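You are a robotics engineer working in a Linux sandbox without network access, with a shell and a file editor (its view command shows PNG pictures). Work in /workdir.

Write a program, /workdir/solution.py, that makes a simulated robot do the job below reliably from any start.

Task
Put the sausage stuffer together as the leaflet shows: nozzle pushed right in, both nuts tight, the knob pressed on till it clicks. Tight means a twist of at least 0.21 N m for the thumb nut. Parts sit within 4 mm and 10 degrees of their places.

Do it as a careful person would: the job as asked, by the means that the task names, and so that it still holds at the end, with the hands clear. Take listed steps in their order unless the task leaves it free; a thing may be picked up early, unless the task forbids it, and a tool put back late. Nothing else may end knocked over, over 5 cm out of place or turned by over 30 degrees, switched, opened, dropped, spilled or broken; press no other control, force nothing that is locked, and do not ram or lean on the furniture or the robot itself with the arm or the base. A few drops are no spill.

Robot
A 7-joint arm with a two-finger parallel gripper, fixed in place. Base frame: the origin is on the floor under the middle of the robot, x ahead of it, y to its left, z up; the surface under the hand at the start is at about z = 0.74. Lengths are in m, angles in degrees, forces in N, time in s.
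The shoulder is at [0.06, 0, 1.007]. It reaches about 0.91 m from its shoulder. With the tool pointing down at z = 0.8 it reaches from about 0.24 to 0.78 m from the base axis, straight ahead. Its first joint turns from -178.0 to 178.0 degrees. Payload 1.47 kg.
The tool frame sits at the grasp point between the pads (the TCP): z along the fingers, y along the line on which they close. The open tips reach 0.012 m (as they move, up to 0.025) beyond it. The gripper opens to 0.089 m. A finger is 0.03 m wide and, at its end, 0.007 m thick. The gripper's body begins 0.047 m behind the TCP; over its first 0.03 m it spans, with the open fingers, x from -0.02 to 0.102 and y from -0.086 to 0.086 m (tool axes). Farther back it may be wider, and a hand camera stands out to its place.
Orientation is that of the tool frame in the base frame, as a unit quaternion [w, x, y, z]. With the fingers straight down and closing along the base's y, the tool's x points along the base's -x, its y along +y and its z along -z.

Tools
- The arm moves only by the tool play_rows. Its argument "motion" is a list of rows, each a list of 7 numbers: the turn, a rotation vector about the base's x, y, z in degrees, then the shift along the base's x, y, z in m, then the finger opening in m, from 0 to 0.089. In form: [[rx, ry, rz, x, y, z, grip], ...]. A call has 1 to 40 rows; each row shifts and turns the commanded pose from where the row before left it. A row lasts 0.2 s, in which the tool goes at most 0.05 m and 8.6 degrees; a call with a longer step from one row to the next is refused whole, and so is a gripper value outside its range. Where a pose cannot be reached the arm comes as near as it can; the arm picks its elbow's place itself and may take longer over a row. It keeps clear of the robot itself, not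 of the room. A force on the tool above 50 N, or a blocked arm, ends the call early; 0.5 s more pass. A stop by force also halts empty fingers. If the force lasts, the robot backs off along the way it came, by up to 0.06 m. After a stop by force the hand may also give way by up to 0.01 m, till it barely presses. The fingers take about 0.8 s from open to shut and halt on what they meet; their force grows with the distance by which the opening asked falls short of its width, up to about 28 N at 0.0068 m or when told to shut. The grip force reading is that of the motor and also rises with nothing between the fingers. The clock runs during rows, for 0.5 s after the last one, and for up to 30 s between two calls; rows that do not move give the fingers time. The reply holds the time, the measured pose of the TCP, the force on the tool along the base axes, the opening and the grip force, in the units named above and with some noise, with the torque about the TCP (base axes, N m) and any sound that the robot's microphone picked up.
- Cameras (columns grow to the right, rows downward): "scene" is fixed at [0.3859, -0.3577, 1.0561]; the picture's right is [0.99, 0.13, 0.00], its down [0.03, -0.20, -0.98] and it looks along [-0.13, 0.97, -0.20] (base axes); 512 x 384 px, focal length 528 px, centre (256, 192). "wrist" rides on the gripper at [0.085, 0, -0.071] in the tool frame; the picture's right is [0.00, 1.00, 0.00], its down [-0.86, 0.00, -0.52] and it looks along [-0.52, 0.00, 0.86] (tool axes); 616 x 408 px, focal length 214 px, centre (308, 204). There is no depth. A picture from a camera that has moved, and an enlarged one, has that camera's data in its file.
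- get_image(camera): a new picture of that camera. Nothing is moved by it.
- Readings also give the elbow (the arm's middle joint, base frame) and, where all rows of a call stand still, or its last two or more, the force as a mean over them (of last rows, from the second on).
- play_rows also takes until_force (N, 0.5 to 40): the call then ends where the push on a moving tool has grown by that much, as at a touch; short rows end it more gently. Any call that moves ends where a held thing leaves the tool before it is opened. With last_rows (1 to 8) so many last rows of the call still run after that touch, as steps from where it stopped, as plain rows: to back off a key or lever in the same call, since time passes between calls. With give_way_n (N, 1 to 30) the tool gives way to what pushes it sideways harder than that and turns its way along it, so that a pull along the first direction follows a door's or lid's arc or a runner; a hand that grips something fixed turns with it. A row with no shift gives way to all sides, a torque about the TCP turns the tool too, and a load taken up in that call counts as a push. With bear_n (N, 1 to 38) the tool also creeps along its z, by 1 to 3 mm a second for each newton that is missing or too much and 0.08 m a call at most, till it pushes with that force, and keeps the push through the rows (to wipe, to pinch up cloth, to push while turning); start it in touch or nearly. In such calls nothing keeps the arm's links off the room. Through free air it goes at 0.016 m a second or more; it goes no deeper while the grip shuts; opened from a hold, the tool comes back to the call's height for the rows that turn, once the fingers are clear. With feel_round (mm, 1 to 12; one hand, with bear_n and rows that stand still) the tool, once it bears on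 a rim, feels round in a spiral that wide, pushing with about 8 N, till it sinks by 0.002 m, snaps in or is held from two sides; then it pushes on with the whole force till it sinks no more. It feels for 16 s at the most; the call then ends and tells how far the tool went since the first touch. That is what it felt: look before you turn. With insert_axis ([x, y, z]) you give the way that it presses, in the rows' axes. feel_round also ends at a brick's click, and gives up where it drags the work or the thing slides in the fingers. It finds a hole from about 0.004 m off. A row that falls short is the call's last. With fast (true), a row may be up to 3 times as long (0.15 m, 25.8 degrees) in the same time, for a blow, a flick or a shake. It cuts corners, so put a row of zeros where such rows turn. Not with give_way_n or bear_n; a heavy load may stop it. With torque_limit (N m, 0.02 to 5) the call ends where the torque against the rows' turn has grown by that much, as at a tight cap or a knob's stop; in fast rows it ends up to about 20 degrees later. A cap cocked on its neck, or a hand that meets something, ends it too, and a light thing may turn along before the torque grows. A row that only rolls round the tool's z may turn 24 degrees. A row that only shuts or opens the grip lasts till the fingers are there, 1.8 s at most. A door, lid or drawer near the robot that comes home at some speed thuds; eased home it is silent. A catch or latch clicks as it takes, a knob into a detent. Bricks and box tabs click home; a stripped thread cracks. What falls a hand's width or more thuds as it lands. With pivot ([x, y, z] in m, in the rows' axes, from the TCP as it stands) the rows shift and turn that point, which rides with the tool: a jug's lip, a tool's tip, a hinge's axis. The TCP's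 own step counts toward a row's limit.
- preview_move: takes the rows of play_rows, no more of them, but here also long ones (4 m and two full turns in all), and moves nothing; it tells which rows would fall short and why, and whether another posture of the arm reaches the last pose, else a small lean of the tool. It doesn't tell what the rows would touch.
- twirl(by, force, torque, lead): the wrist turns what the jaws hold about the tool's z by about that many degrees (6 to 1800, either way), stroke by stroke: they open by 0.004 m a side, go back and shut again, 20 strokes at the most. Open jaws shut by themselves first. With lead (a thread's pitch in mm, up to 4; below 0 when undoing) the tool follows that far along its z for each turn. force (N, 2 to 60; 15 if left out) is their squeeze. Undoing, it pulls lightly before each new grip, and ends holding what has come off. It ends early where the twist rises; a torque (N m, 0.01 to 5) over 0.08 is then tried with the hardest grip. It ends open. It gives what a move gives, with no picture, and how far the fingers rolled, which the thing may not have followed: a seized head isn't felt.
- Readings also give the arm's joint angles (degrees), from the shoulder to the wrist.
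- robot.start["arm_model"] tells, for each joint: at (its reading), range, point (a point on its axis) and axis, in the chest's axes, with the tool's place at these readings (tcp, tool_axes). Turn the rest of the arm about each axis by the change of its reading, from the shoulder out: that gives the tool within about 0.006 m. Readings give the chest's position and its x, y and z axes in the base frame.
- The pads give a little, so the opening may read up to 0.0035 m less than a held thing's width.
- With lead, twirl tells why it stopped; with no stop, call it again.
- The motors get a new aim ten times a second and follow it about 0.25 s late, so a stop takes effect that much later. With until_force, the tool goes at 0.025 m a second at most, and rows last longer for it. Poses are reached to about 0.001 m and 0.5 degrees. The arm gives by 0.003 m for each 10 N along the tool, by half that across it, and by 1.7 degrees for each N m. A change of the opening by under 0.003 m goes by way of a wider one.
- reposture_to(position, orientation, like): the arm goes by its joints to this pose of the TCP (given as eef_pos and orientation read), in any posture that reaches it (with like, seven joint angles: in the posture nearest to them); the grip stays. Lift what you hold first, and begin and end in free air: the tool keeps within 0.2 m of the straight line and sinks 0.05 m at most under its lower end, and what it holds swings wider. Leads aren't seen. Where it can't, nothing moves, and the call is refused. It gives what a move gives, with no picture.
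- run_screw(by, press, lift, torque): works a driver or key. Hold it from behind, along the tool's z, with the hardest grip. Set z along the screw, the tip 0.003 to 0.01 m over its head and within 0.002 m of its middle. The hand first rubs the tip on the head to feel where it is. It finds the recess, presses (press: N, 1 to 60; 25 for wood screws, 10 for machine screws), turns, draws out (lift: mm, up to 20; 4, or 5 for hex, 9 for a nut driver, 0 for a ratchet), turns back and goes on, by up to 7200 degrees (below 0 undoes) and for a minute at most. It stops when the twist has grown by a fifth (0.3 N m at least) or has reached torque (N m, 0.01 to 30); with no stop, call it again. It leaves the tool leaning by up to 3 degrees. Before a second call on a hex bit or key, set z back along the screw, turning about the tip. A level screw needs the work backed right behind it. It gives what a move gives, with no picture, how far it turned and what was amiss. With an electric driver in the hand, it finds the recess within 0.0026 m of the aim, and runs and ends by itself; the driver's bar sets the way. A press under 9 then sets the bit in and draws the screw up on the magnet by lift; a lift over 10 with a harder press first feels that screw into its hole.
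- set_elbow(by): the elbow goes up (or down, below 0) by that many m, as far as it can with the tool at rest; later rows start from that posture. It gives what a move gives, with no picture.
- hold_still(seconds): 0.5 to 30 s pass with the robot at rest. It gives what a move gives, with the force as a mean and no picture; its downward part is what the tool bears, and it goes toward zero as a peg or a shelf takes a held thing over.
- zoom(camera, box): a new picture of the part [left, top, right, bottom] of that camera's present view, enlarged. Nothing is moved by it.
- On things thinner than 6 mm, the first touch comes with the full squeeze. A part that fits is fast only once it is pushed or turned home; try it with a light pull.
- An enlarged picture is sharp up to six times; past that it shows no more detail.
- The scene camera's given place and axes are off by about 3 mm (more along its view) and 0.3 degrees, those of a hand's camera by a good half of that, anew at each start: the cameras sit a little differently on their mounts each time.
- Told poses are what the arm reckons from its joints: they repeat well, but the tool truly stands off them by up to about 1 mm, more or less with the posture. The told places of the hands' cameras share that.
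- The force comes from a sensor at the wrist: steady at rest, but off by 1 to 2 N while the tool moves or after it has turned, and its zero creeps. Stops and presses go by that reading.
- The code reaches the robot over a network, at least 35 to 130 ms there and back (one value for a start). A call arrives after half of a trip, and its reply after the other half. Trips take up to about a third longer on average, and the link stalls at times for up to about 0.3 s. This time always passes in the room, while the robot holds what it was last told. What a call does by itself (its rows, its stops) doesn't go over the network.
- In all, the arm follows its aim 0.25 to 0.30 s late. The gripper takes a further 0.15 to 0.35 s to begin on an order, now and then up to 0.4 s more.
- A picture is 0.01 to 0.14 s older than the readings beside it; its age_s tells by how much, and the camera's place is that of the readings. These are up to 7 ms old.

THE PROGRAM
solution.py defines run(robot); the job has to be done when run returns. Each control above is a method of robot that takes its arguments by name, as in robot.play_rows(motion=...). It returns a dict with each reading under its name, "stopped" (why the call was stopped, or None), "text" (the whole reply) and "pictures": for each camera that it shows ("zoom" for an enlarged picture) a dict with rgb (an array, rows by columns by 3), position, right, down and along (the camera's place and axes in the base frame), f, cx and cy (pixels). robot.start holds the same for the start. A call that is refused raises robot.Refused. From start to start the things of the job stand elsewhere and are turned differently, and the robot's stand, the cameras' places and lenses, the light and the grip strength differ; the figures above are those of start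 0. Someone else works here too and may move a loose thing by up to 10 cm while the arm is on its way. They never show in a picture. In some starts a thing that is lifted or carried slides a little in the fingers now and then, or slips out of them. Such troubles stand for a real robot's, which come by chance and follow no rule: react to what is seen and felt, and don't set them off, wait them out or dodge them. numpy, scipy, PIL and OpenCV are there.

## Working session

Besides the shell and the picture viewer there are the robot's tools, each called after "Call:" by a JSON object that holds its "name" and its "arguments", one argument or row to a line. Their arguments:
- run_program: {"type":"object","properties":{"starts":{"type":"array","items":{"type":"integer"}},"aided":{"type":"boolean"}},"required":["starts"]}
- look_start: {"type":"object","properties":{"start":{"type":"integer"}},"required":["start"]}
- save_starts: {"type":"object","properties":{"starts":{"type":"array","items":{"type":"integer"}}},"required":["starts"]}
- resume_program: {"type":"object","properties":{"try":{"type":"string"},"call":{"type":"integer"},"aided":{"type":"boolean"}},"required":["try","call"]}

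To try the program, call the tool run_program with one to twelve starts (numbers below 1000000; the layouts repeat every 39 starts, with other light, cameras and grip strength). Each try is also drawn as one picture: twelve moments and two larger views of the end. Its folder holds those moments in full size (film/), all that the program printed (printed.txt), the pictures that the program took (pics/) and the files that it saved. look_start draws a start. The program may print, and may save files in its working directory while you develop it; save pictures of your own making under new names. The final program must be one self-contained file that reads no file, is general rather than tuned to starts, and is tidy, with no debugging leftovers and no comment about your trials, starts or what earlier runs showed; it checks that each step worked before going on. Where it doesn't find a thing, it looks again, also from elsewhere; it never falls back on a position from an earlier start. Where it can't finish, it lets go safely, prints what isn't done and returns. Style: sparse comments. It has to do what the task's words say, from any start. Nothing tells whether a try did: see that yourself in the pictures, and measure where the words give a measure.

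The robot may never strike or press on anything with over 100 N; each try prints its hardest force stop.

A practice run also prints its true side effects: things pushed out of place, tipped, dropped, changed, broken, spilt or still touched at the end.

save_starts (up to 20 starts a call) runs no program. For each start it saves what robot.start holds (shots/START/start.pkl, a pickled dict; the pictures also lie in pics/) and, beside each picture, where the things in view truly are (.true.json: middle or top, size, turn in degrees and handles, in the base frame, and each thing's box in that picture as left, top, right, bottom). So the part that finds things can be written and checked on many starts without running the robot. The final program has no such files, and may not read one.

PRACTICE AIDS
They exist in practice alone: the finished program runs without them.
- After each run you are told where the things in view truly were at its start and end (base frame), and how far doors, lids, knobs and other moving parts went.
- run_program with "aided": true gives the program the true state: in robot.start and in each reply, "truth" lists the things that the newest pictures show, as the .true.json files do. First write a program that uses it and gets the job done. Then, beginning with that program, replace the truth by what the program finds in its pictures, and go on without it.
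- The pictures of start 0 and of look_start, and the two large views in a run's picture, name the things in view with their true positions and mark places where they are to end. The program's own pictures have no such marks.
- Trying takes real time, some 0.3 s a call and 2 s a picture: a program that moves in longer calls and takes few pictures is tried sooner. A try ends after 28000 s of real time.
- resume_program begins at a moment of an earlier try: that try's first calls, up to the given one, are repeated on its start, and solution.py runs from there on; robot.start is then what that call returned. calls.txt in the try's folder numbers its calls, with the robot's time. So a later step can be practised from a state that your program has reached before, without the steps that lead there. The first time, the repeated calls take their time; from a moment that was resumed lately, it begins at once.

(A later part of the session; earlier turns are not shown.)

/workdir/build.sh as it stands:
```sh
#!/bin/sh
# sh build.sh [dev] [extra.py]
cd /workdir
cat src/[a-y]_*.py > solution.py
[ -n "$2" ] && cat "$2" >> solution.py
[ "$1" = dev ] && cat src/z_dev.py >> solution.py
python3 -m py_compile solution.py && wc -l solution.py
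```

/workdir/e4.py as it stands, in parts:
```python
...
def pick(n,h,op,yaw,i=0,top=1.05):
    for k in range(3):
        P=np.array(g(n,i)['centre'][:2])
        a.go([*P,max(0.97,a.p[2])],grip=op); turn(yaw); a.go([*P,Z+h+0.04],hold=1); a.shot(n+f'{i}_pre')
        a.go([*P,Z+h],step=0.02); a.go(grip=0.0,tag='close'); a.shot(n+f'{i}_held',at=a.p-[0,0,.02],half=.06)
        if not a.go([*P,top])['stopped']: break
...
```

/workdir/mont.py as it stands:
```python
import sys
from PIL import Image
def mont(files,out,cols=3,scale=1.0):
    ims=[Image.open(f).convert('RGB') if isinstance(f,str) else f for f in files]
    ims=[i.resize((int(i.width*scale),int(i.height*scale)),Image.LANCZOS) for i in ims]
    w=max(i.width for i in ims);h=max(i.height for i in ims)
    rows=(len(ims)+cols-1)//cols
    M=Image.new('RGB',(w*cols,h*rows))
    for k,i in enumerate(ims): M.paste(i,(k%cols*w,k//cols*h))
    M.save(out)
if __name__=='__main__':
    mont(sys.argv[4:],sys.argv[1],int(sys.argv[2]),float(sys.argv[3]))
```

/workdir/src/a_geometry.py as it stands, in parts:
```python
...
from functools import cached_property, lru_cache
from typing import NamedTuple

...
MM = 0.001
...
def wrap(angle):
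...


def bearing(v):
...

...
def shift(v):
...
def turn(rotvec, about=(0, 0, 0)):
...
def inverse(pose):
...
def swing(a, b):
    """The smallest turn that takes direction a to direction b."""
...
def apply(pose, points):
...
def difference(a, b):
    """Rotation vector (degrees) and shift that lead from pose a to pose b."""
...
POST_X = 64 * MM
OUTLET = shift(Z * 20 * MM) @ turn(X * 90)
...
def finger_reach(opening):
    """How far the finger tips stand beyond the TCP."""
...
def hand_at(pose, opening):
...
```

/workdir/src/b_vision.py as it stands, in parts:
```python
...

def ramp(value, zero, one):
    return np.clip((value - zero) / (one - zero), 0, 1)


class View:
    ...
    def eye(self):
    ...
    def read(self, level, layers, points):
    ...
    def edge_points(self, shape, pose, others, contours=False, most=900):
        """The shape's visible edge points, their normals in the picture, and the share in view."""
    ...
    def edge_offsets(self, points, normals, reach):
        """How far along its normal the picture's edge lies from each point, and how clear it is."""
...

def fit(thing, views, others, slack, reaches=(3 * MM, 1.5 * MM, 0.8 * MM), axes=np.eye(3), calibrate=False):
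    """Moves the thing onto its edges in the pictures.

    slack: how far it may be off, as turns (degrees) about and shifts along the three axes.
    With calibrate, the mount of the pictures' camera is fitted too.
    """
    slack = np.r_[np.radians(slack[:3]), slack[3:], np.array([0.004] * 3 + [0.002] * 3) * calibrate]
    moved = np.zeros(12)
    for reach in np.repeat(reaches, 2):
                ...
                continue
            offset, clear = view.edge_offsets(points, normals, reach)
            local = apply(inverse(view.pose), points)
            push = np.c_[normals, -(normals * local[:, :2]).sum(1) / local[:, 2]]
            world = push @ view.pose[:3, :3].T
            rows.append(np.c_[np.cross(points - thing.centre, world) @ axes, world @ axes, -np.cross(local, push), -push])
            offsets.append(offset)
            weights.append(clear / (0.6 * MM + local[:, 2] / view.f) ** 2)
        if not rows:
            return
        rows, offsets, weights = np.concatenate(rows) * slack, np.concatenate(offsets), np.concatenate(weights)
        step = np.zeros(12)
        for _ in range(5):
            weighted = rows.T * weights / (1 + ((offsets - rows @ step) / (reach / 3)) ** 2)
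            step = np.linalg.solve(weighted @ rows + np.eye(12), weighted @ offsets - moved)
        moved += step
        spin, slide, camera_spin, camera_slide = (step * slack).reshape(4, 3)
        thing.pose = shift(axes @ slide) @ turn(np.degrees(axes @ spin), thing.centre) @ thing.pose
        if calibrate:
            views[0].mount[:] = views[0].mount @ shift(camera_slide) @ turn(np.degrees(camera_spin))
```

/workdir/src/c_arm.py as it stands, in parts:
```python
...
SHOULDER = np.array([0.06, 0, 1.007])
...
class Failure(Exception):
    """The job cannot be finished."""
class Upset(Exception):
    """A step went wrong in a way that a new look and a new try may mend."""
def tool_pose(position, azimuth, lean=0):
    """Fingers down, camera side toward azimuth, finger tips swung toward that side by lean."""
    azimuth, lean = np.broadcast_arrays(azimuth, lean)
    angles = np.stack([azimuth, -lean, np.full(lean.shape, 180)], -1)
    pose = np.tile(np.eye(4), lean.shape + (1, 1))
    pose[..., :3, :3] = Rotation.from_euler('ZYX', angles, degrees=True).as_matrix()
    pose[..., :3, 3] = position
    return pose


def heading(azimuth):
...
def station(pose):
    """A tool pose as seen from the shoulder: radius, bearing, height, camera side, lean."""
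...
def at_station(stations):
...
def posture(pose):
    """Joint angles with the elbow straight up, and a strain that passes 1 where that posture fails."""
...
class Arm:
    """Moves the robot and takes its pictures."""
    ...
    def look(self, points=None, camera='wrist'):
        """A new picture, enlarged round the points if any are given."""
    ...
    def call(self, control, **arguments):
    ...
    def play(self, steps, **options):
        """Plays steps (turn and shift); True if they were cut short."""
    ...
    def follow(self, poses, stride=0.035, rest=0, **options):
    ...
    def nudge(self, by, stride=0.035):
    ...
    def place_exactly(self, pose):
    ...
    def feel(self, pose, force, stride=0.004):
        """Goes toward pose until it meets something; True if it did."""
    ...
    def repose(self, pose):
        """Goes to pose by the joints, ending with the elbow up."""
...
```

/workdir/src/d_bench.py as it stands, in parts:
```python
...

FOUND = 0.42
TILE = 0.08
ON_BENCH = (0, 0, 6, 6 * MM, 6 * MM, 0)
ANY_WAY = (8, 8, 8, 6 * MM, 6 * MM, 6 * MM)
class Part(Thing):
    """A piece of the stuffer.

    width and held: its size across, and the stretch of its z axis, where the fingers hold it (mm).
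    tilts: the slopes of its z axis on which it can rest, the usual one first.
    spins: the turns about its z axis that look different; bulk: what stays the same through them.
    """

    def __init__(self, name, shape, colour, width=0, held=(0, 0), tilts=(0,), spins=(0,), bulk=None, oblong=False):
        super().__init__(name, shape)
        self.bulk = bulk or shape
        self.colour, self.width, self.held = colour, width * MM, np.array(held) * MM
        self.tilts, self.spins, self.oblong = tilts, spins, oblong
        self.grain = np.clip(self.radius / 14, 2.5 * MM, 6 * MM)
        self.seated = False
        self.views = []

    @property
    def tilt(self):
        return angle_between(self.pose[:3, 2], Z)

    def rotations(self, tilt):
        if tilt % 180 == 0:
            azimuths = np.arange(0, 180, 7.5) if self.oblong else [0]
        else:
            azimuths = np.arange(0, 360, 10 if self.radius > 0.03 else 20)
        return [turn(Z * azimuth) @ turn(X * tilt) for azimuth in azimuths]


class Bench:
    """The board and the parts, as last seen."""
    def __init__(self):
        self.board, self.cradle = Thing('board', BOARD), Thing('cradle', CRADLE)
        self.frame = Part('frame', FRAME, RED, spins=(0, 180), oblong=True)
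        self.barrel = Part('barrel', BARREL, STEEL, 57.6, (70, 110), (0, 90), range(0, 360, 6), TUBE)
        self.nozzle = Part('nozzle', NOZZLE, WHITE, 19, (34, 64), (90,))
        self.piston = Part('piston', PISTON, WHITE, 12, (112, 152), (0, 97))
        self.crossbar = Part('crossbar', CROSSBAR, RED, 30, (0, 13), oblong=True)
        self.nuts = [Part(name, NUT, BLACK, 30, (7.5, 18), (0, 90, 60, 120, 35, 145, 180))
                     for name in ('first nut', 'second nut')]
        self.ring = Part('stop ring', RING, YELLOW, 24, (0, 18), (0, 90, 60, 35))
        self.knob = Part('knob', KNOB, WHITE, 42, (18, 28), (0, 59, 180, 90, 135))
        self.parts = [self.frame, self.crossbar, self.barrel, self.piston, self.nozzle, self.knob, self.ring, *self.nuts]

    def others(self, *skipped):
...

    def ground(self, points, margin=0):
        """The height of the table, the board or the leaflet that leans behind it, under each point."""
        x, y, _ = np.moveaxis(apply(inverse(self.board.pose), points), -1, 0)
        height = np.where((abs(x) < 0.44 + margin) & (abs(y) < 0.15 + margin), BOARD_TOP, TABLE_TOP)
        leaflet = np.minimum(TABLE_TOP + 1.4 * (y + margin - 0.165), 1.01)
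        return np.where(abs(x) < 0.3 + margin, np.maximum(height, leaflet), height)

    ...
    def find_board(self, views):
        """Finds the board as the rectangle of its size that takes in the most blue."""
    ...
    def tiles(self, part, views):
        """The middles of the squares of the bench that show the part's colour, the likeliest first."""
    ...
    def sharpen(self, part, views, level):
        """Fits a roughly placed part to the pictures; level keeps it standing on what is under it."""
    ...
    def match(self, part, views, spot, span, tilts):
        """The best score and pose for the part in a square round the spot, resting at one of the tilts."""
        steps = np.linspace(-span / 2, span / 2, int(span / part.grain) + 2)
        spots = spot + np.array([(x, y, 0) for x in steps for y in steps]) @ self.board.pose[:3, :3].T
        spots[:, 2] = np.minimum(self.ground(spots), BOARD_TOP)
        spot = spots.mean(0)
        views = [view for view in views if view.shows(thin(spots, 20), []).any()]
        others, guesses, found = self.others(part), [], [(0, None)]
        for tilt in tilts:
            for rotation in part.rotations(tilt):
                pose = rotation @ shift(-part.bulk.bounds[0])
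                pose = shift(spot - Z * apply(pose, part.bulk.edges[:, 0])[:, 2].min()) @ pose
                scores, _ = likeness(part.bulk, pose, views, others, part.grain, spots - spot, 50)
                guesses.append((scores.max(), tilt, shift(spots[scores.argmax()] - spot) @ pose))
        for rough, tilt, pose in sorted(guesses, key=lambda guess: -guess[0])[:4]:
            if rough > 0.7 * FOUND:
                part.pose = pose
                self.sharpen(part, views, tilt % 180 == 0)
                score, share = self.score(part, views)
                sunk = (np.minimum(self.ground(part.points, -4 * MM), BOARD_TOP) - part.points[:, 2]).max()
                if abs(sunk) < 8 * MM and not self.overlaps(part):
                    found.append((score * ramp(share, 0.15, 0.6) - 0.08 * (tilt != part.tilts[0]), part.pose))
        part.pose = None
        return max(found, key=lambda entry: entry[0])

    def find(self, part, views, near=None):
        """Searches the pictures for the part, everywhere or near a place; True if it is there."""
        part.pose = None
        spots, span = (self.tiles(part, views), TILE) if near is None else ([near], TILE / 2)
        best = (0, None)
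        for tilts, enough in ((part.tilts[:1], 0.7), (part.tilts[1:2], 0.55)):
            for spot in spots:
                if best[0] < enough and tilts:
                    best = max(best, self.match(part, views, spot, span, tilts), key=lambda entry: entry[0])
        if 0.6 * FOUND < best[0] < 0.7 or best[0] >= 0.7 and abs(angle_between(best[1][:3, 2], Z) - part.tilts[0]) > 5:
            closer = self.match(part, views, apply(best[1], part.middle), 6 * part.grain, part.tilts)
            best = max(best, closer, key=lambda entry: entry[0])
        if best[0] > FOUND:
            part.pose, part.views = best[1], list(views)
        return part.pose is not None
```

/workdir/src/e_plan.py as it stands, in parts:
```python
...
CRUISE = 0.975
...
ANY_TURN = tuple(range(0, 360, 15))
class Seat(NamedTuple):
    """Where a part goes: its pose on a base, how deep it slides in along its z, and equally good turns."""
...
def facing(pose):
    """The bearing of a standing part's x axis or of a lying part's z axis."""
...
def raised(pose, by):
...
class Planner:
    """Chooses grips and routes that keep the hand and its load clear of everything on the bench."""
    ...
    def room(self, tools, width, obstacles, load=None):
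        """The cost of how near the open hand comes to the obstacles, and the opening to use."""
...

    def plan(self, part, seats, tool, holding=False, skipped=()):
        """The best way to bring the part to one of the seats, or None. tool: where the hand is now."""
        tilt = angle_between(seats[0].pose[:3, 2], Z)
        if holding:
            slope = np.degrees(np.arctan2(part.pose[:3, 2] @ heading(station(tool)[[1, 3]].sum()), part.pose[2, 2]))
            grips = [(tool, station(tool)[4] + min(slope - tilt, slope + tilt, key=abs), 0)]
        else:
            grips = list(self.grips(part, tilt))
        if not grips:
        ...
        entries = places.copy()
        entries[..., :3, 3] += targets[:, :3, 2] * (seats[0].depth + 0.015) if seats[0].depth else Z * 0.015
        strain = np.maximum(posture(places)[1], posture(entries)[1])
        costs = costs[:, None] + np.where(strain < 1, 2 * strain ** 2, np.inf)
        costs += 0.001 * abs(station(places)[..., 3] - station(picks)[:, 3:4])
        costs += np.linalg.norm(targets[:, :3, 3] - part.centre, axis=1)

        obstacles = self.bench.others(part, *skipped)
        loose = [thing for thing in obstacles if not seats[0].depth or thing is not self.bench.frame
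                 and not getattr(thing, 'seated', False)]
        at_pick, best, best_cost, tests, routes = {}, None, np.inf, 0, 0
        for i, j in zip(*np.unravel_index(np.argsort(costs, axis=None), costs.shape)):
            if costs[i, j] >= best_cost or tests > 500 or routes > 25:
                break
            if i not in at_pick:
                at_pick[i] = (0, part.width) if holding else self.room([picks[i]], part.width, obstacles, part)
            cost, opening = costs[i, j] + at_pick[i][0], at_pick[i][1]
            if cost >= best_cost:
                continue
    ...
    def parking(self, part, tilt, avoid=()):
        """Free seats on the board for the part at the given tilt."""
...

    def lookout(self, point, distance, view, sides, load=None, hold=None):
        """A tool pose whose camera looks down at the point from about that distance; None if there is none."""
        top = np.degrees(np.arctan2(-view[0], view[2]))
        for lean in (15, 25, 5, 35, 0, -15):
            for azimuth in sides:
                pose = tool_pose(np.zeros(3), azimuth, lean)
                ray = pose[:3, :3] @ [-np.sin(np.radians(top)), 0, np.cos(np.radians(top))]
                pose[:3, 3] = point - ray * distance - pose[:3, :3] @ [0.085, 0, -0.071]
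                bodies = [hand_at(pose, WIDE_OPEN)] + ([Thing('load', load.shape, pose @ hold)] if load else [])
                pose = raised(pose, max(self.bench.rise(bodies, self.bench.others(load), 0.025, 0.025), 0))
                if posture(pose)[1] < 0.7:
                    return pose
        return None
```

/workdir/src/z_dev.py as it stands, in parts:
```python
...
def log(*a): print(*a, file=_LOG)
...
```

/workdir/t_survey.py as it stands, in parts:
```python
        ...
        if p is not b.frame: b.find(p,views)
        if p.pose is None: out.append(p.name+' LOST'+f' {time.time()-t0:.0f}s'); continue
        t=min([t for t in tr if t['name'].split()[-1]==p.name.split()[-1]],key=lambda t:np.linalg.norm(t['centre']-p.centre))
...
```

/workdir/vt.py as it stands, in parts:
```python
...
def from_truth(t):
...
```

View /workdir/tmp/m.png

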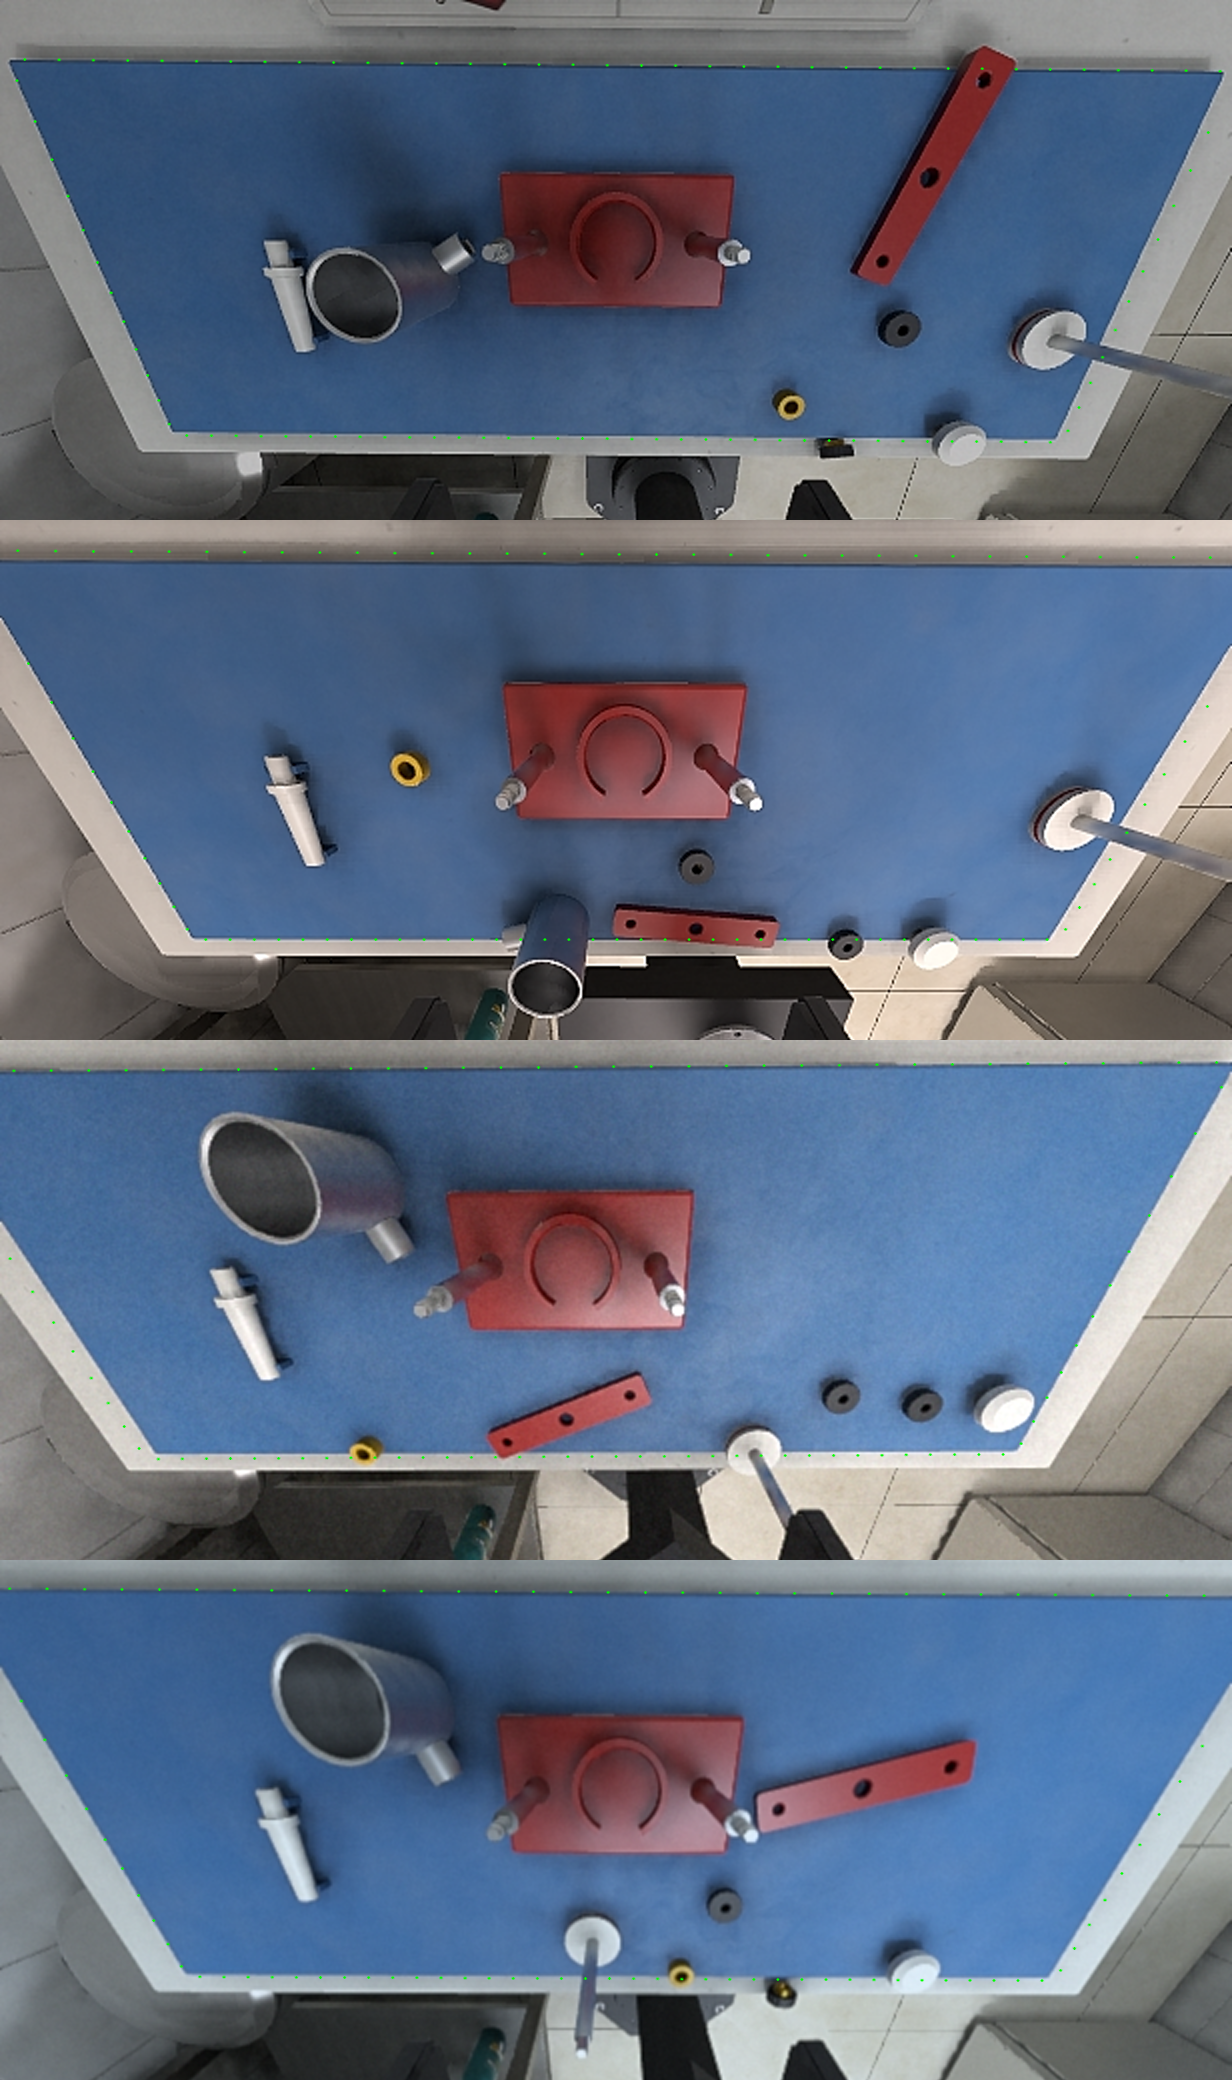

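```bash
cd /workdir; python3 - <<'E'
p='src/b_vision.py'; s=open(p).read()
a=s.index("def fit(thing, views"); b=s.index("        if not rows:\n            return")
s=s[:a]+'''def fit(thing, views, others, slack, reaches=FINE, axes=np.eye(3), riders=(), calibrate=False):
    """Moves the thing, and the riders with it, onto its edges in the pictures.

    slack: how far it may be off, as turns (degrees) about and shifts along the three axes.
    With calibrate, the mount of the pictures' camera is fitted too.
    """
    slack = np.r_[np.radians(slack[:3]), slack[3:], np.array([0.004] * 3 + [0.002] * 3) * calibrate]
    group, moved = [thing, *riders], np.zeros(12)
    for reach in np.repeat(reaches, 2):
        rows, offsets, weights = [], [], []
        for view, member in product(views, group):
            hiders = [other for other in {*others, *group} if other is not member]
            points, normals, _ = view.edge_points(member.shape, member.pose, hiders)
            if len(points) < 6:
                continue
            offset, clear = view.edge_offsets(points, normals, reach)
            local = apply(inverse(view.pose), points)
            push = np.c_[normals, -(normals * local[:, :2]).sum(1) / local[:, 2]]
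            world = push @ view.pose[:3, :3].T
            rows.append(np.c_[np.cross(points - thing.centre, world) @ axes, world @ axes, -np.cross(local, push), -push])
            offsets.append(offset)
            weights.append(clear / (0.6 * MM + local[:, 2] / view.f) ** 2)
'''+s[b:]
s=s.replace('''        thing.pose = shift(axes @ slide) @ turn(np.degrees(axes @ spin), thing.centre) @ thing.pose
''','''        motion = shift(axes @ slide) @ turn(np.degrees(axes @ spin), thing.centre)
        for member in group:
            member.pose = motion @ member.pose
''')
s=s.replace('''def ramp(value''','''FINE = (3 * MM, 1.5 * MM, 0.8 * MM)
COARSE = (7 * MM, *FINE)


def ramp(value''')
open(p,'w').write(s)
p='src/a_geometry.py'; s=open(p).read()
s=s.replace("from typing import","from itertools import product\nfrom typing import")
open(p,'w').write(s)

p='src/d_bench.py'; s=open(p).read()
s=s.replace("FOUND = 0.42\n","HINT, FOUND, CERTAIN = 0.25, 0.42, 0.6\n")
s=s.replace("(0, 90, 60, 120, 35, 145, 180))","(0, 75, 50, 95, 120, 150, 180))")
s=s.replace("        self.seated = False\n","        self.seat = None\n")
s=s.replace('''    def rotations(self, tilt):''','''    @property
    def level(self):
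        return abs(self.pose[2, 2]) > 0.995

    def rotations(self, tilt):''')
s=s.replace('''    def ground(self, points''','''    def loose(self, *skipped):
        return [part for part in self.parts[1:] if part.pose is not None and not part.seat and part not in skipped]

    def ground(self, points''')
s=s.replace("if rough > 0.7 * FOUND:","if rough > HINT:")
a=s.index("    def find(self, part")
s=s[:a]+'''    def search(self, part, views):
        """Scores and poses at which the pictures may show the part, the best first."""
        part.pose = None
        spots, found = self.tiles(part, views), [(0, None)]
        for tilt, enough in zip(part.tilts, (CERTAIN, FOUND)):
            for spot in spots:
                if max(score for score, _ in found) < enough:
                    found.append(self.match(part, views, spot, TILE, (tilt,)))
        return sorted((entry for entry in found if entry[0] > HINT), key=lambda entry: -entry[0])
'''
open(p,'w').write(s)

p='src/e_plan.py'; s=open(p).read()
a=s.index("    def lookout(self")
s=s[:a]+'''    def lookout(self, point, height, side, lean=0):
        """A pose over the point, or as near to that as the arm comes with ease."""
        radius, direction = station(tool_pose(point, 0))[:2]
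        detours = sorted(np.arange(-0.4, 0.3, 0.02), key=abs)
        poses = at_station(np.array([(radius + detour, direction, height, side, lean) for detour in detours]))
        return poses[np.argmax(posture(poses)[1] < 0.6)]
'''
s=s.replace('''        loose = [thing for thing in obstacles if not seats[0].depth or thing is not self.bench.frame
                 and not getattr(thing, 'seated', False)]
''','''        loose = self.bench.loose(part, *skipped) if seats[0].depth else obstacles
''')
s=s.replace('''    def plan(self, part, seats, tool, holding=False, skipped=()):''','''    def plan(self, part, seats, tool, holding=False, skipped=()):''')
open(p,'w').write(s)
E
cat > src/f_job.py <<'E'


# ---------------------------------------------------------------- the job

TOUCH = 6
TIGHTENING = 0.3
THREAD_PITCH = 1.25
IN_FINGERS = (2, 10, 2, 6 * MM, 1 * MM, 6 * MM)


class Job:
    def __init__(self, robot):
        self.arm, self.bench = Arm(robot), Bench()
        self.planner = Planner(self.bench)
        self.load = None        # the part in the fingers
        self.hold = None        # its pose in the tool frame
        self.hold_seen = None   # that pose as the camera saw it

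    # ------------------------------------------------------------ moving

    def travel(self, goal):
        arm = self.arm
        route = self.planner.route(arm.aim, goal, arm.opening if self.load is None else self.load.width,
                                   self.load, self.hold, CRUISE if self.load is None else 0)
        if route is None:
            raise Upset('there is no free way')
        arm.follow(route, 0.045 if self.load is None else 0.03, rest=1)
        if np.linalg.norm(difference(arm.pose, goal)[1]) > 6 * MM:
            raise Upset('the hand did not arrive')

    def withdraw(self):
        """Opens the fingers a little and goes straight up."""
        arm = self.arm
        if arm.opening < arm.width:
            arm.grip(max(arm.width, self.load.width if self.load else 0) + 0.012)
        self.load = None
        arm.nudge(Z * max(CRUISE + 0.03 - arm.aim[2, 3], 0), 0.02)

    # ------------------------------------------------------------ looking

    def survey(self):
        """Finds the board and the frame, and calibrates the hand's camera on the frame."""
        arm, bench, frame = self.arm, self.bench, self.bench.frame
        home = self.planner.lookout(arm.pose[:3, 3], 1.08, 0)
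        arm.repose(home)
        views = list(arm.first_views.values())
        for direction in (0, 60, -60, 0):
            if bench.find_board(views):
                break
            arm.repose(self.planner.lookout(SHOULDER + heading(direction) * 0.45, 1.12, 0, 15))
            views.append(arm.look())
        else:
            raise Failure('the board is not to be seen')
        for x in (0, -0.15, 0.15):
            self.overlook(x, 1.05, 0)
            views = [arm.look()]
            bench.find_board(views)
            found = bench.search(frame, views)
            if found and found[0][0] > FOUND:
                frame.pose = found[0][1]
                break
        else:
            raise Failure('the frame is not to be seen')
        views = []
        for side in (-110, 0, 110):
            self.travel(self.planner.lookout(frame.centre, 0.99, side))
            views.append(arm.look(frame.points))
        bench.sharpen(frame, views, True)
        fit(frame, views, [], ON_BENCH, COARSE, calibrate=True)

    def overlook(self, x, height, turned):
        """Takes the camera over the board, x from its middle."""
        board = self.bench.board.pose
        spot = apply(board, X * x)
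        side = wrap(bearing(board[:3, 1]) - bearing(spot - SHOULDER))
        self.travel(self.planner.lookout(spot, height, np.clip(side + turned, -130, 130), 15))

    def locate(self):
        """Searches the bench, from more and more sides, for the parts that are lost."""
        arm, bench = self.arm, self.bench
        for height, turned, stops in ((1.05, 0, (0.25, 0, -0.25)), (1.0, 70, (-0.3, -0.1, 0.1, 0.3)),
                                      (1.0, -70, (0.3, 0.1, -0.1, -0.3))):
            if all(part.pose is not None for part in bench.parts):
                return
            views = []
            for x in stops:
                self.overlook(x, height, turned)
                corners = [(x + dx, dy, dz) for dx in (-0.22, 0.22) for dy in (-0.19, 0.16) for dz in (0, 0.08)]
                views.append(arm.look(apply(bench.board.pose, np.array(corners))))
            fit(bench.board, views, bench.others(), (0, 0, 1, 0.01, 0.01, 0), COARSE)
            for part in bench.parts:
                if part.pose is None:
                    self.identify(part, views)
            if bench.cradle.pose is None and bench.nozzle.pose is not None:
                nozzle = bench.nozzle.pose
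                bench.cradle.pose = shift(nozzle[:3, 3]) @ turn(Z * (facing(nozzle) + 90)) @ turn(X * 90)
        lost = [part.name for part in bench.parts if part.pose is None]
        if lost:
            raise Failure('not to be seen: ' + ', '.join(lost))

    def identify(self, part, views):
        for score, pose in self.bench.search(part, views)[:4]:
            part.pose, part.views = pose, []
            if score > 0.5 and abs(part.tilt - part.tilts[0]) < 5 or self.study(part):
                return

    def study(self, part):
        """Works out from two sides how the part lies; False if it is not there."""
        arm, bench, centre = self.arm, self.bench, part.centre
        box = centre + (part.radius + 0.02) * np.r_[np.eye(3), -np.eye(3)]
        part.views = []
        for side in (-55, 55):
            self.travel(self.planner.lookout(centre, CRUISE, side))
            part.views.append(arm.look(box))
        score, part.pose = bench.match(part, part.views, centre, 8 * part.grain, part.tilts)
        if score < FOUND:
            part.pose = None
        return part.pose is not None

    def check_surroundings(self, *skipped):
        """Makes sure that the things in view still stand where they were seen."""
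        bench, view = self.bench, self.arm.look()
        for part in bench.loose(*skipped):
            score, share = bench.score(part, [view], grain=4 * MM)
            if share > 0.6 and score < 0.3:
                self.refit(part)

    def refit(self, part):
        """Takes a close picture of a loose part and corrects its pose."""
        bench, view = self.bench, self.arm.look(part.points)
        views = [view] if part.level else [*part.views, view]
        fit(part, views, bench.others(part), ON_BENCH if part.level else ANY_WAY, COARSE)
        if len(part.spins) > 2:
            bench.sharpen(part, views, part.level)
        if bench.score(part, [view])[0] < 0.8 * FOUND:
            part.pose = None
            raise Upset(f'the {part.name} is not where it was')

    def refit_assembly(self, base, view):
        """Corrects the pose of what is built so far, and then that of its piece base."""
        bench, frame = self.bench, self.bench.frame
        riders = [part for part in bench.parts if part.seat]
        fit(frame, [view], bench.others(), (0, 0, 2, 3 * MM, 3 * MM, 0), riders=riders)
        fit(base, [view], bench.others(), (0, 0, 1, 0.5 * MM, 0.5 * MM, 0), FINE[1:])

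    def see_load(self, prior):
        """The pose of the held part in the tool frame, as a new picture shows it."""
        arm, load, tool = self.arm, self.load, self.arm.pose
        load.pose = tool @ prior
        view = arm.look(np.r_[load.points - 0.008, load.points + 0.008])
        fit(load, [view], self.bench.others(), IN_FINGERS, COARSE, tool[:3, :3])
        seen, load.pose = inverse(tool) @ load.pose, tool @ self.hold
        return seen

    def check_hold(self):
        """Follows the part if it has slid in the fingers."""
        if self.arm.width < self.load.width - 6 * MM:
            raise Upset(f'the {self.load.name} is out of the fingers')
        seen = self.see_load(self.hold_seen)
        spin, slide = difference(self.hold_seen, seen)
        log('   hold', self.load.name, np.round(spin, 1), np.round(slide * 1000, 1))
        if np.linalg.norm(slide) > 1.2 * MM or abs(spin[1]) > 2:
            self.hold, self.hold_seen = seen @ inverse(self.hold_seen) @ self.hold, seen
        self.load.pose = self.arm.pose @ self.hold

    # ------------------------------------------------------------ handling

    def choose(self, part, seats):
        """A plan to bring the part to a seat, after moving aside what stands in the way."""
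        def plan(skipped=()):
            return self.planner.plan(part, seats, self.arm.aim, skipped=skipped)

        chosen = plan()
        if chosen:
            return chosen
        blockers = sorted(self.bench.loose(part), key=lambda other: -np.linalg.norm(other.centre - part.centre))
        if not plan(blockers):
            raise Upset(f'the {part.name} cannot be reached')
        for other in list(blockers):
            if plan([blocker for blocker in blockers if blocker is not other]):
                blockers.remove(other)
        for other in blockers:
            self.park(other, [part])
        chosen = plan()
        if not chosen:
            raise Upset(f'the {part.name} is still hemmed in')
        return chosen

    def take(self, part, seats):
        """Picks the part up with a grip that suits one of the seats, and returns the plan."""
        arm, planner = self.arm, self.planner
        plan = self.choose(part, seats)
        for _ in range(4):
            hover = planner.hover(part, plan.pick, plan.opening)
            arm.opening = plan.opening
            self.travel(hover)
            self.refit(part)
            self.check_surroundings(part)
            plan = self.choose(part, seats)
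            spin, slide = difference(arm.aim, planner.hover(part, plan.pick, plan.opening))
            if np.linalg.norm(slide) < 0.01 and np.linalg.norm(spin) < 8:
                break
        else:
            raise Upset(f'the {part.name} does not keep still')
        report(part, 'before pick')
        arm.opening = plan.opening
        arm.place_exactly(planner.hover(part, plan.pick, plan.opening))
        if arm.feel(plan.pick, TOUCH) and arm.pose[2, 3] > plan.pick[2, 3] + 2 * MM:
            raise Upset(f'the fingers met something on the way to the {part.name}')
        arm.place_exactly(plan.pick)
        self.load = part
        arm.grip(0)
        if abs(arm.width - part.width) > 4 * MM:
            raise Upset(f'the fingers missed the {part.name}')
        self.hold = self.centred(part, inverse(arm.pose) @ part.pose)
        self.hold_seen = self.see_load(self.hold)
        log('   ref', part.name, *[np.round(v * k, 1) for v, k in zip(difference(self.hold, self.hold_seen), (1, 1000))])
        return plan

    @staticmethod
    def centred(part, hold):
        """The part's pose in the tool frame once the pads have squared it up."""
        middle = Z * part.held.mean()
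        for axis in (2, 0)[:1 + part.oblong]:
            squared = swing(hold[:3, axis], hold[:3, axis] * [1, 0, 1])
            hold = shift(apply(hold, middle)) @ squared @ shift(-apply(hold, middle)) @ hold
        return shift(-Y * apply(hold, middle)[1]) @ hold

    def aims(self, seat, gap):
        """The tool poses with the load in the seat and with it just before the seat's mouth."""
        target = seat.pose @ inverse(self.hold)
        way = seat.pose[:3, 2] if seat.depth else Z
        return target, shift(way * (seat.depth + gap)) @ target, way

    def shortfall(self, seat):
        target, _, way = self.aims(seat, 0)
        return (self.arm.pose[:3, 3] - target[:3, 3]) @ way

    def insert(self, seat):
        """Brings the load to the seat and slides it in as far as it goes."""
        arm = self.arm
        self.travel(self.aims(seat, 0.015)[1])
        for attempt in range(4):
            self.check_hold()
            if seat.depth:
                mouth = apply(seat.pose, Z * seat.depth)
                reach = max(self.load.radius, 0.05)
                self.refit_assembly(seat.base, arm.look(mouth + reach * np.r_[np.eye(3), -np.eye(3)]))
                report(seat.base, 'as base')
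            target, entry, way = self.aims(seat, 0.004)
            arm.place_exactly(entry)
            arm.feel(shift(-way * 4 * MM) @ arm.aim @ inverse(entry) @ target, TOUCH)
            if self.shortfall(seat) > 2 * MM:
                self.check_hold()
            log('   short', self.load.name, round(self.shortfall(seat) * 1000, 1))
            if self.shortfall(seat) > 2 * MM and seat.depth and attempt:
                arm.play(np.zeros((2, 6)), bear_n=10, feel_round=3, insert_axis=(-way).tolist())
                arm.feel(shift(-way * (self.shortfall(seat) + 4 * MM)) @ arm.aim, TOUCH)
            if self.shortfall(seat) < 2 * MM:
                return
            arm.nudge(way * (seat.depth + 0.015 - self.shortfall(seat)), 0.008)
        raise Upset(f'the {self.load.name} does not go in')

    def release(self, opening):
        arm, part = self.arm, self.load
        part.pose = arm.pose @ self.hold
        self.load = None
        arm.grip(opening)
        top = max(thing.points[:, 2].max() for thing in (part, *self.bench.others())
                  if np.linalg.norm((thing.centre - part.centre)[:2]) < 0.01)
        arm.nudge(Z * (top + 0.015 - hand_at(arm.aim, opening).points[:, 2].min()), 0.012)

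    def carry(self, part, seats):
        plan = self.take(part, seats)
        self.arm.nudge(Z * 0.03, 0.008)
        self.check_hold()
        self.insert(plan.seat)
        opening = self.planner.room([self.arm.pose], part.width, self.bench.others(part))[1]
        self.release(opening or part.width + 0.01)
        return plan.seat

    def park(self, part, avoid=()):
        """Sets the part down on a free spot of the board, the way up that it is."""
        self.set_down(part, self.planner.parking(part, 0 if part.tilt < 10 else part.tilt, avoid))

    def set_down(self, part, seats):
        if not seats:
            raise Upset(f'there is no room for the {part.name}')
        seat = self.carry(part, seats)
        part.pose = seat.pose
        if part.level:
            self.refit(part)
        elif not self.study(part):
            raise Upset(f'the {part.name} rolled away')

    def stand_up(self, part):
        """Rights a part that lies on its side, turning it round first if the arm needs that."""
        planner, tool = self.planner, self.arm.aim
        upright = planner.parking(part, 0)
        if not planner.plan(part, upright, tool):
            tilt, now, stages = 90 if part.tilt > 65 else part.tilt, part.pose, []
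            for seat, spin in product(planner.parking(part, tilt)[:3], range(0, 360, 30)):
                stage = seat._replace(offset=turn(Z * spin, seat.offset[:3, 3]) @ seat.offset, turns=(0,))
                part.pose = stage.pose
                if len(stages) < 6 and planner.plan(part, planner.parking(part, 0), tool):
                    stages.append(stage)
            part.pose = now
            self.set_down(part, stages)
        else:
            self.set_down(part, upright)

    # ------------------------------------------------------------ the steps

    def install(self, part, seat):
        for _ in range(3):
            if part.tilts[0] == 0 and part.tilt > 10:
                self.stand_up(part)
        seat = self.carry(part, [seat])
        self.verify(part, seat)

    def verify(self, part, seat):
        """Checks by sight that the part sits in its seat."""
        bench = self.bench
        part.pose = seat.pose
        view = self.arm.look(np.r_[part.points - 0.015, part.points + 0.015])
        fit(part, [view], bench.others(), (3, 3, 3, 2 * MM, 2 * MM, 2 * MM))
        off, score = np.linalg.norm(difference(seat.pose, part.pose)[1]), bench.score(part, [view])[0]
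        log('   verify', part.name, np.round(difference(seat.pose, part.pose)[0], 1), np.round(difference(seat.pose, part.pose)[1] * 1000, 1), round(score, 2))
        part.pose = seat.pose
        if part is bench.barrel or part is bench.piston:
            fit(part, [view], bench.others(), (0, 0, 2, MM, MM, 0))
        report(part, 'seated')
        part.seat = seat

    def tighten(self, nut):
        arm = self.arm
        for _ in range(6):
            grip = tool_pose(apply(nut.pose, Z * 27 * MM), bearing(nut.centre - SHOULDER) + 75)
            arm.opening = nut.width + 0.012
            if np.linalg.norm(difference(arm.aim, grip)[1][:2]) > 5 * MM or abs(station(arm.aim)[4]) > 2:
                self.travel(raised(grip, 0.035))
            sweep = np.linspace(station(arm.aim), station(raised(grip, max(arm.aim[2, 3] - grip[2, 3], 0))), 20)
            arm.follow(at_station(sweep))
            arm.feel(grip, TOUCH)
            arm.place_exactly(grip)
            arm.call('twirl', by=1800, force=15, torque=TIGHTENING, lead=THREAD_PITCH)
            nut.pose = raised(nut.pose, arm.pose[2, 3] - grip[2, 3])
            if 'rose to the torque' in arm.reading['text']:
                break
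        else:
            raise Upset(f'the {nut.name} does not come tight')
        arm.nudge(Z * 0.04, 0.012)

    def press(self, knob):
        arm = self.arm
        arm.grip(0)
        top = apply(knob.pose, Z * 34 * MM)
        pose = tool_pose(top + Z * finger_reach(0), station(arm.aim)[[1, 3]].sum())
        arm.place_exactly(raised(pose, 0.015))
        for force in (15, 25, 38):
            arm.feel(raised(pose, -0.015), force, 0.001)
            if 'click' in arm.reading['text']:
                break
        arm.nudge(Z * 0.05, 0.012)

    def steps(self):
        bench = self.bench
        frame, barrel, piston = bench.frame, bench.barrel, bench.piston

        def install(part, base, offset, depth, turns=ANY_TURN):
            return f'the {part.name} is not on', lambda: self.install(part, Seat(base, offset, depth * MM, turns))

        yield install(barrel, frame, shift(Z * 14 * MM), 14, (0,))
        yield install(bench.nozzle, barrel, OUTLET @ shift(Z * 33.5 * MM), 18, (0,))
        yield install(piston, barrel, shift(Z * 4 * MM), 106)
        yield install(bench.crossbar, frame, shift(Z * 125 * MM), 60, (0, 180))
        for nut, x in zip(bench.nuts, (POST_X, -POST_X)):
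            yield install(nut, frame, shift([x, 0, 146 * MM]), 7)
            yield f'the {nut.name} is not tight', lambda nut=nut: self.tighten(nut)
        yield install(bench.ring, piston, shift(Z * 120 * MM), 47)
        yield install(bench.knob, piston, shift(Z * 157 * MM), 10)
        yield 'the knob has not clicked', lambda: self.press(bench.knob)

    def attempt(self, step):
        for _ in range(6):
            try:
                self.locate()
                return step()
            except Upset as upset:
                print(f'trying again: {upset}')
                if self.load:
                    self.load.pose = None
                self.withdraw()
        raise Failure('too many tries')


def run(robot):
    job = Job(robot)
    steps = list(job.steps())
    try:
        job.survey()
        while steps:
            log('STEP', steps[0][0])
            job.attempt(steps[0][1])
            steps.pop(0)
        print('done')
    except (Failure, Upset, robot.Refused) as reason:
        print(f'stopped: {reason}; ' + '; '.join(name for name, _ in steps))
    job.withdraw()
E
cat >> src/z_dev.py <<'E'
def report(part, tag):
    tr = [t for t in _TRUTH.get('now', []) if t['name'].split()[-1] == part.name.split()[-1]]
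    msg = f'   @ {part.name} {tag} c={np.round(part.centre * 1000, 1)} tilt={part.tilt:.1f} yaw={bearing(part.pose[:3, 0]):.1f}'
    if tr:
        t = min(tr, key=lambda t: np.linalg.norm(t['centre'] - part.centre))
        msg += f" ERR={np.round((part.centre - t['centre']) * 1000, 1)} true tilt={t['tilt']} yaw={t['yaw']}"
    log(msg)
E
sh build.sh dev
```

```text
1452 solution.py
```

```bash
cd /workdir; ls shots/4 shots/4/pics; ls runs | tail -30; ls runs/016_start0; cat > t_plan.py <<'E'
from vt import *
import os
log=lambda *a:None
def truths(s):
    tr={}
    for f in glob.glob(f'shots/{s}/**/*.true.json',recursive=True):
        j=json.load(open(f))
        for t in (j if isinstance(j,list) else j.get('things',j)): tr[(t['name'],tuple(t['centre']))]=t
    for f in glob.glob(f'runs/016_start{s}/v*.pkl'):
        for t in pickle.load(open(f,'rb'))['truth'] or []: tr[(t['name'],tuple(t['centre']))]=t
    out=[]
    for t in tr.values():
        if not any(o['name']==t['name'] and np.linalg.norm(np.subtract(o['centre'],t['centre']))<0.01 for o in out): out.append(t)
    return out
def bench_of(s):
    b=Bench(); tr=truths(s)
    f=[t for t in tr if 'frame' in t['name']]
    if not f: return None
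    b.frame.pose=from_truth(f[0]).pose
    b.board.pose=b.frame.pose@shift([0,-0.03,0])
    b.nozzle.pose=b.frame.pose@shift([-0.27,0,0.017])@turn(X*90); b.cradle.pose=b.nozzle.pose
    for p in b.parts[1:]:
        c=[t for t in tr if t['name'].split()[-1]==p.name.split()[-1]]
        if c and p is not b.nozzle:
            t=c[0]; tr.remove(t); p.pose=from_truth(t).pose
            if t['tilt']>5:
                a=np.radians(t['tilt']); p.pose=shift(t['centre'])@swing(Z,-b.board.pose[:3,1]*np.sin(a)+Z*np.cos(a))@shift(-p.middle)
    return b
if __name__=='__main__':
  for s in map(int,sys.argv[1:]):
    b=bench_of(s)
    if b is None: print(s,'no frame'); continue
    pl=Planner(b); tool=pl.lookout(b.frame.centre,1.0,0); fr=b.frame
    seq=[(b.barrel,Seat(fr,shift(Z*.014),.014,(0,))),(b.nozzle,Seat(b.barrel,OUTLET@shift(Z*.0335),.018,(0,))),(b.piston,Seat(b.barrel,shift(Z*.004),.106)),(b.crossbar,Seat(fr,shift(Z*.125),.06,(0,180))),
      (b.nuts[0],Seat(fr,shift([POST_X,0,.146]),.007)),(b.nuts[1],Seat(fr,shift([-POST_X,0,.146]),.007)),(b.ring,Seat(b.piston,shift(Z*.12),.047)),(b.knob,Seat(b.piston,shift(Z*.157),.01))]
    out=[]
    for p,seat in seq:
        if p.pose is not None:
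            t0=time.time()
            if p.tilts[0]==0 and p.tilt>10:
                plan=pl.plan(p,pl.parking(p,0),tool); out.append(f'{p.name} TIPPED '+('no' if not plan else f'{station(plan.pick)[[0,3,4]].round(2)}>{station(plan.place)[[0,3,4]].round(2)}'))
            else:
                plan=pl.plan(p,[seat],tool); tag=''
                if not plan: plan=pl.plan(p,[seat],tool,skipped=b.loose(p)); tag='BLOCKED '
                f=lambda T:'%.2f/%.0f/%.0f'%tuple(station(T)[[0,3,4]])
                out.append(f'{p.name[-6:]} {tag}'+('NONE' if not plan else f'{f(plan.pick)}>{f(plan.place)} o{(plan.opening-p.width)*1000:.0f}')+f' {time.time()-t0:.0f}s')
                if plan: tool=plan.place
        p.pose=seat.pose; p.seat=seat
    print(s,' | '.join(out),flush=True)
E
time python3 t_plan.py 0 1 3 11 17 18 19 22
```

```text
shots/4:
pics
start.pkl

shots/4/pics:
000_scene.json
000_scene.png
000_scene.true.json
000_wrist.json
000_wrist.png
000_wrist.true.json
002_start0
004_start4
005_start4
006_start13
007_start13
008_start13
009_start13
010_start13
011_start13
012_start13
013_start13
014_start13
015_start13
016_start0
016_start1
016_start11
016_start17
016_start18
016_start19
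016_start22
016_start3
calls.txt
film
film.png
pics
printed.txt
solution.py
v002.pkl
v004.pkl
v006.pkl
v008.pkl
v010.pkl
v012.pkl
v013.pkl
v014.pklTraceback (most recent call last):
  File "/workdir/t_plan.py", line 43, in <module>
    plan=pl.plan(p,[seat],tool); tag=''
  File "core", line 945, in plan
  File "core", line 486, in tool_pose
  File "scipy/spatial/transform/_rotation.pyx", line 1428, in scipy.spatial.transform._rotation.Rotation.from_euler
  File "scipy/spatial/transform/_rotation.pyx", line 541, in scipy.spatial.transform._rotation._format_angles
ValueError: Expected `angles` to be at most 2-dimensional with width equal to number of axes specified, got (336, 1, 3) for shape

real	0m0.526s
user	0m0.576s
sys	0m0.074s
```

```bash
cd /workdir; python3 - <<'E'
p='src/c_arm.py'; s=open(p).read()
s=s.replace("Rotation.from_euler('ZYX', angles, degrees=True).as_matrix()","Rotation.from_euler('ZYX', angles.reshape(-1, 3), degrees=True).as_matrix().reshape(lean.shape + (3, 3))")
s=s.replace('''    pose[..., :3, :3] = Rotation.from_euler('ZYX', angles.reshape(-1, 3), degrees=True).as_matrix().reshape(lean.shape + (3, 3))
''','''    rotations = Rotation.from_euler('ZYX', angles.reshape(-1, 3), degrees=True)
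    pose[..., :3, :3] = rotations.as_matrix().reshape(lean.shape + (3, 3))
''')
open(p,'w').write(s)
E
time python3 t_plan.py 0 1 3 11 17 18 19 22
```

```text
0 barrel BLOCKED NONE 1s | nozzle BLOCKED 0.70/140/-10>0.54/160/-10 o16 0s | piston 0.50/141/0>0.61/148/-0 o20 0s | ossbar 0.59/105/-0>0.61/73/0 o20 0s | st nut 0.50/80/-0>0.60/83/-0 o20 0s | second nut TIPPED no | p ring 0.44/89/-0>0.61/82/0 o20 0s | knob 0.44/88/-0>0.61/88/-0 o20 0s
1 barrel 0.34/-44/0>0.43/113/-0 o20 0s | nozzle BLOCKED 0.52/136/-10>0.35/165/-10 o16 0s | piston 0.33/145/0>0.43/137/0 o20 0s | ossbar 0.50/151/0>0.43/78/0 o20 0s | st nut 0.36/-100/-0>0.42/-102/-0 o20 0s | nd nut 0.33/-104/0>0.45/-103/0 o20 0s | p ring 0.24/-22/0>0.43/-21/0 o20 0s | knob 0.37/-14/-0>0.43/-20/-0 o20 0s
3 barrel 0.70/16/10>0.66/-92/10 o20 1s | nozzle 0.74/142/-10>0.58/162/-10 o16 0s | piston 0.59/154/-10>0.66/147/-10 o20 1s | ossbar 0.69/-14/0>0.66/74/0 o20 0s | first nut TIPPED [   0.43 -174.65  -10.  ]>[   0.53 -125.79   47.  ] | nd nut 0.57/66/10>0.68/37/10 o20 0s | p ring 0.50/43/10>0.66/-14/10 o20 0s | knob 0.49/-43/10>0.66/-40/10 o20 0s
11 barrel 0.30/101/-0>0.38/116/-0 o20 0s | nozzle 0.48/132/0>0.30/163/0 o10 0s | piston 0.40/145/-0>0.38/141/0 o20 0s | ossbar 0.45/-0/-0>0.38/76/-0 o20 0s | st nut 0.26/81/0>0.37/84/-0 o20 0s | nd nut 0.31/77/0>0.40/76/0 o20 0s | p ring 0.20/7/-10>0.38/-14/-10 o20 0s | knob 0.35/-13/-0>0.38/-14/-0 o20 0s
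17 barrel 0.49/121/-0>0.38/111/0 o20 0s | nozzle 0.48/132/0>0.30/163/0 o10 0s | piston 0.38/139/0>0.38/137/0 o20 0s | ossbar 0.39/146/0>0.38/76/0 o20 0s | st nut 0.24/52/-10>0.37/46/-10 o20 0s | second nut TIPPED [   0.22 -139.32    0.  ]>[   0.42 -100.31   56.  ] | stop ring TIPPED no | knob 0.30/50/0>0.38/47/0 o20 0s
18 barrel 0.33/31/0>0.46/100/-0 o20 0s | nozzle 0.59/129/-10>0.39/151/-10 o16 0s | piston 0.51/145/-0>0.46/141/0 o20 0s | ossbar 0.45/76/-0>0.46/66/0 o20 0s | st nut 0.30/66/0>0.44/59/0 o20 0s | second nut TIPPED no | p ring 0.44/-100/-10>0.46/-106/-10 o16 1s | knob 0.27/-101/0>0.46/-96/0 o20 0s
19 barrel 0.29/2/0>0.40/102/-0 o20 0s | nozzle 0.52/128/-10>0.32/154/-10 o16 0s | piston 0.40/142/-0>0.40/145/-0 o20 0s | ossbar 0.22/67/-0>0.40/69/-0 o20 0s | st nut 0.29/75/0>0.38/71/0 o16 0s | nd nut 0.21/8/-10>0.42/11/-10 o20 0s | p ring 0.48/4/0>0.40/11/-0 o20 0s | knob 0.26/10/-0>0.40/7/0 o20 0s
22 barrel 0.68/121/0>0.57/106/0 o20 0s | nozzle 0.67/137/-10>0.49/158/-10 o16 0s | piston 0.37/147/0>0.57/149/-0 o20 0s | ossbar BLOCKED NONE 0s | st nut 0.43/142/0>0.55/149/-0 o20 0s | nd nut 0.44/137/0>0.59/143/-0 o20 0s | p ring 0.54/148/0>0.57/151/-0 o20 0s | knob 0.46/145/0>0.57/147/-0 o20 0s
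real	0m10.239s
user	0m9.949s
sys	0m0.480s
```

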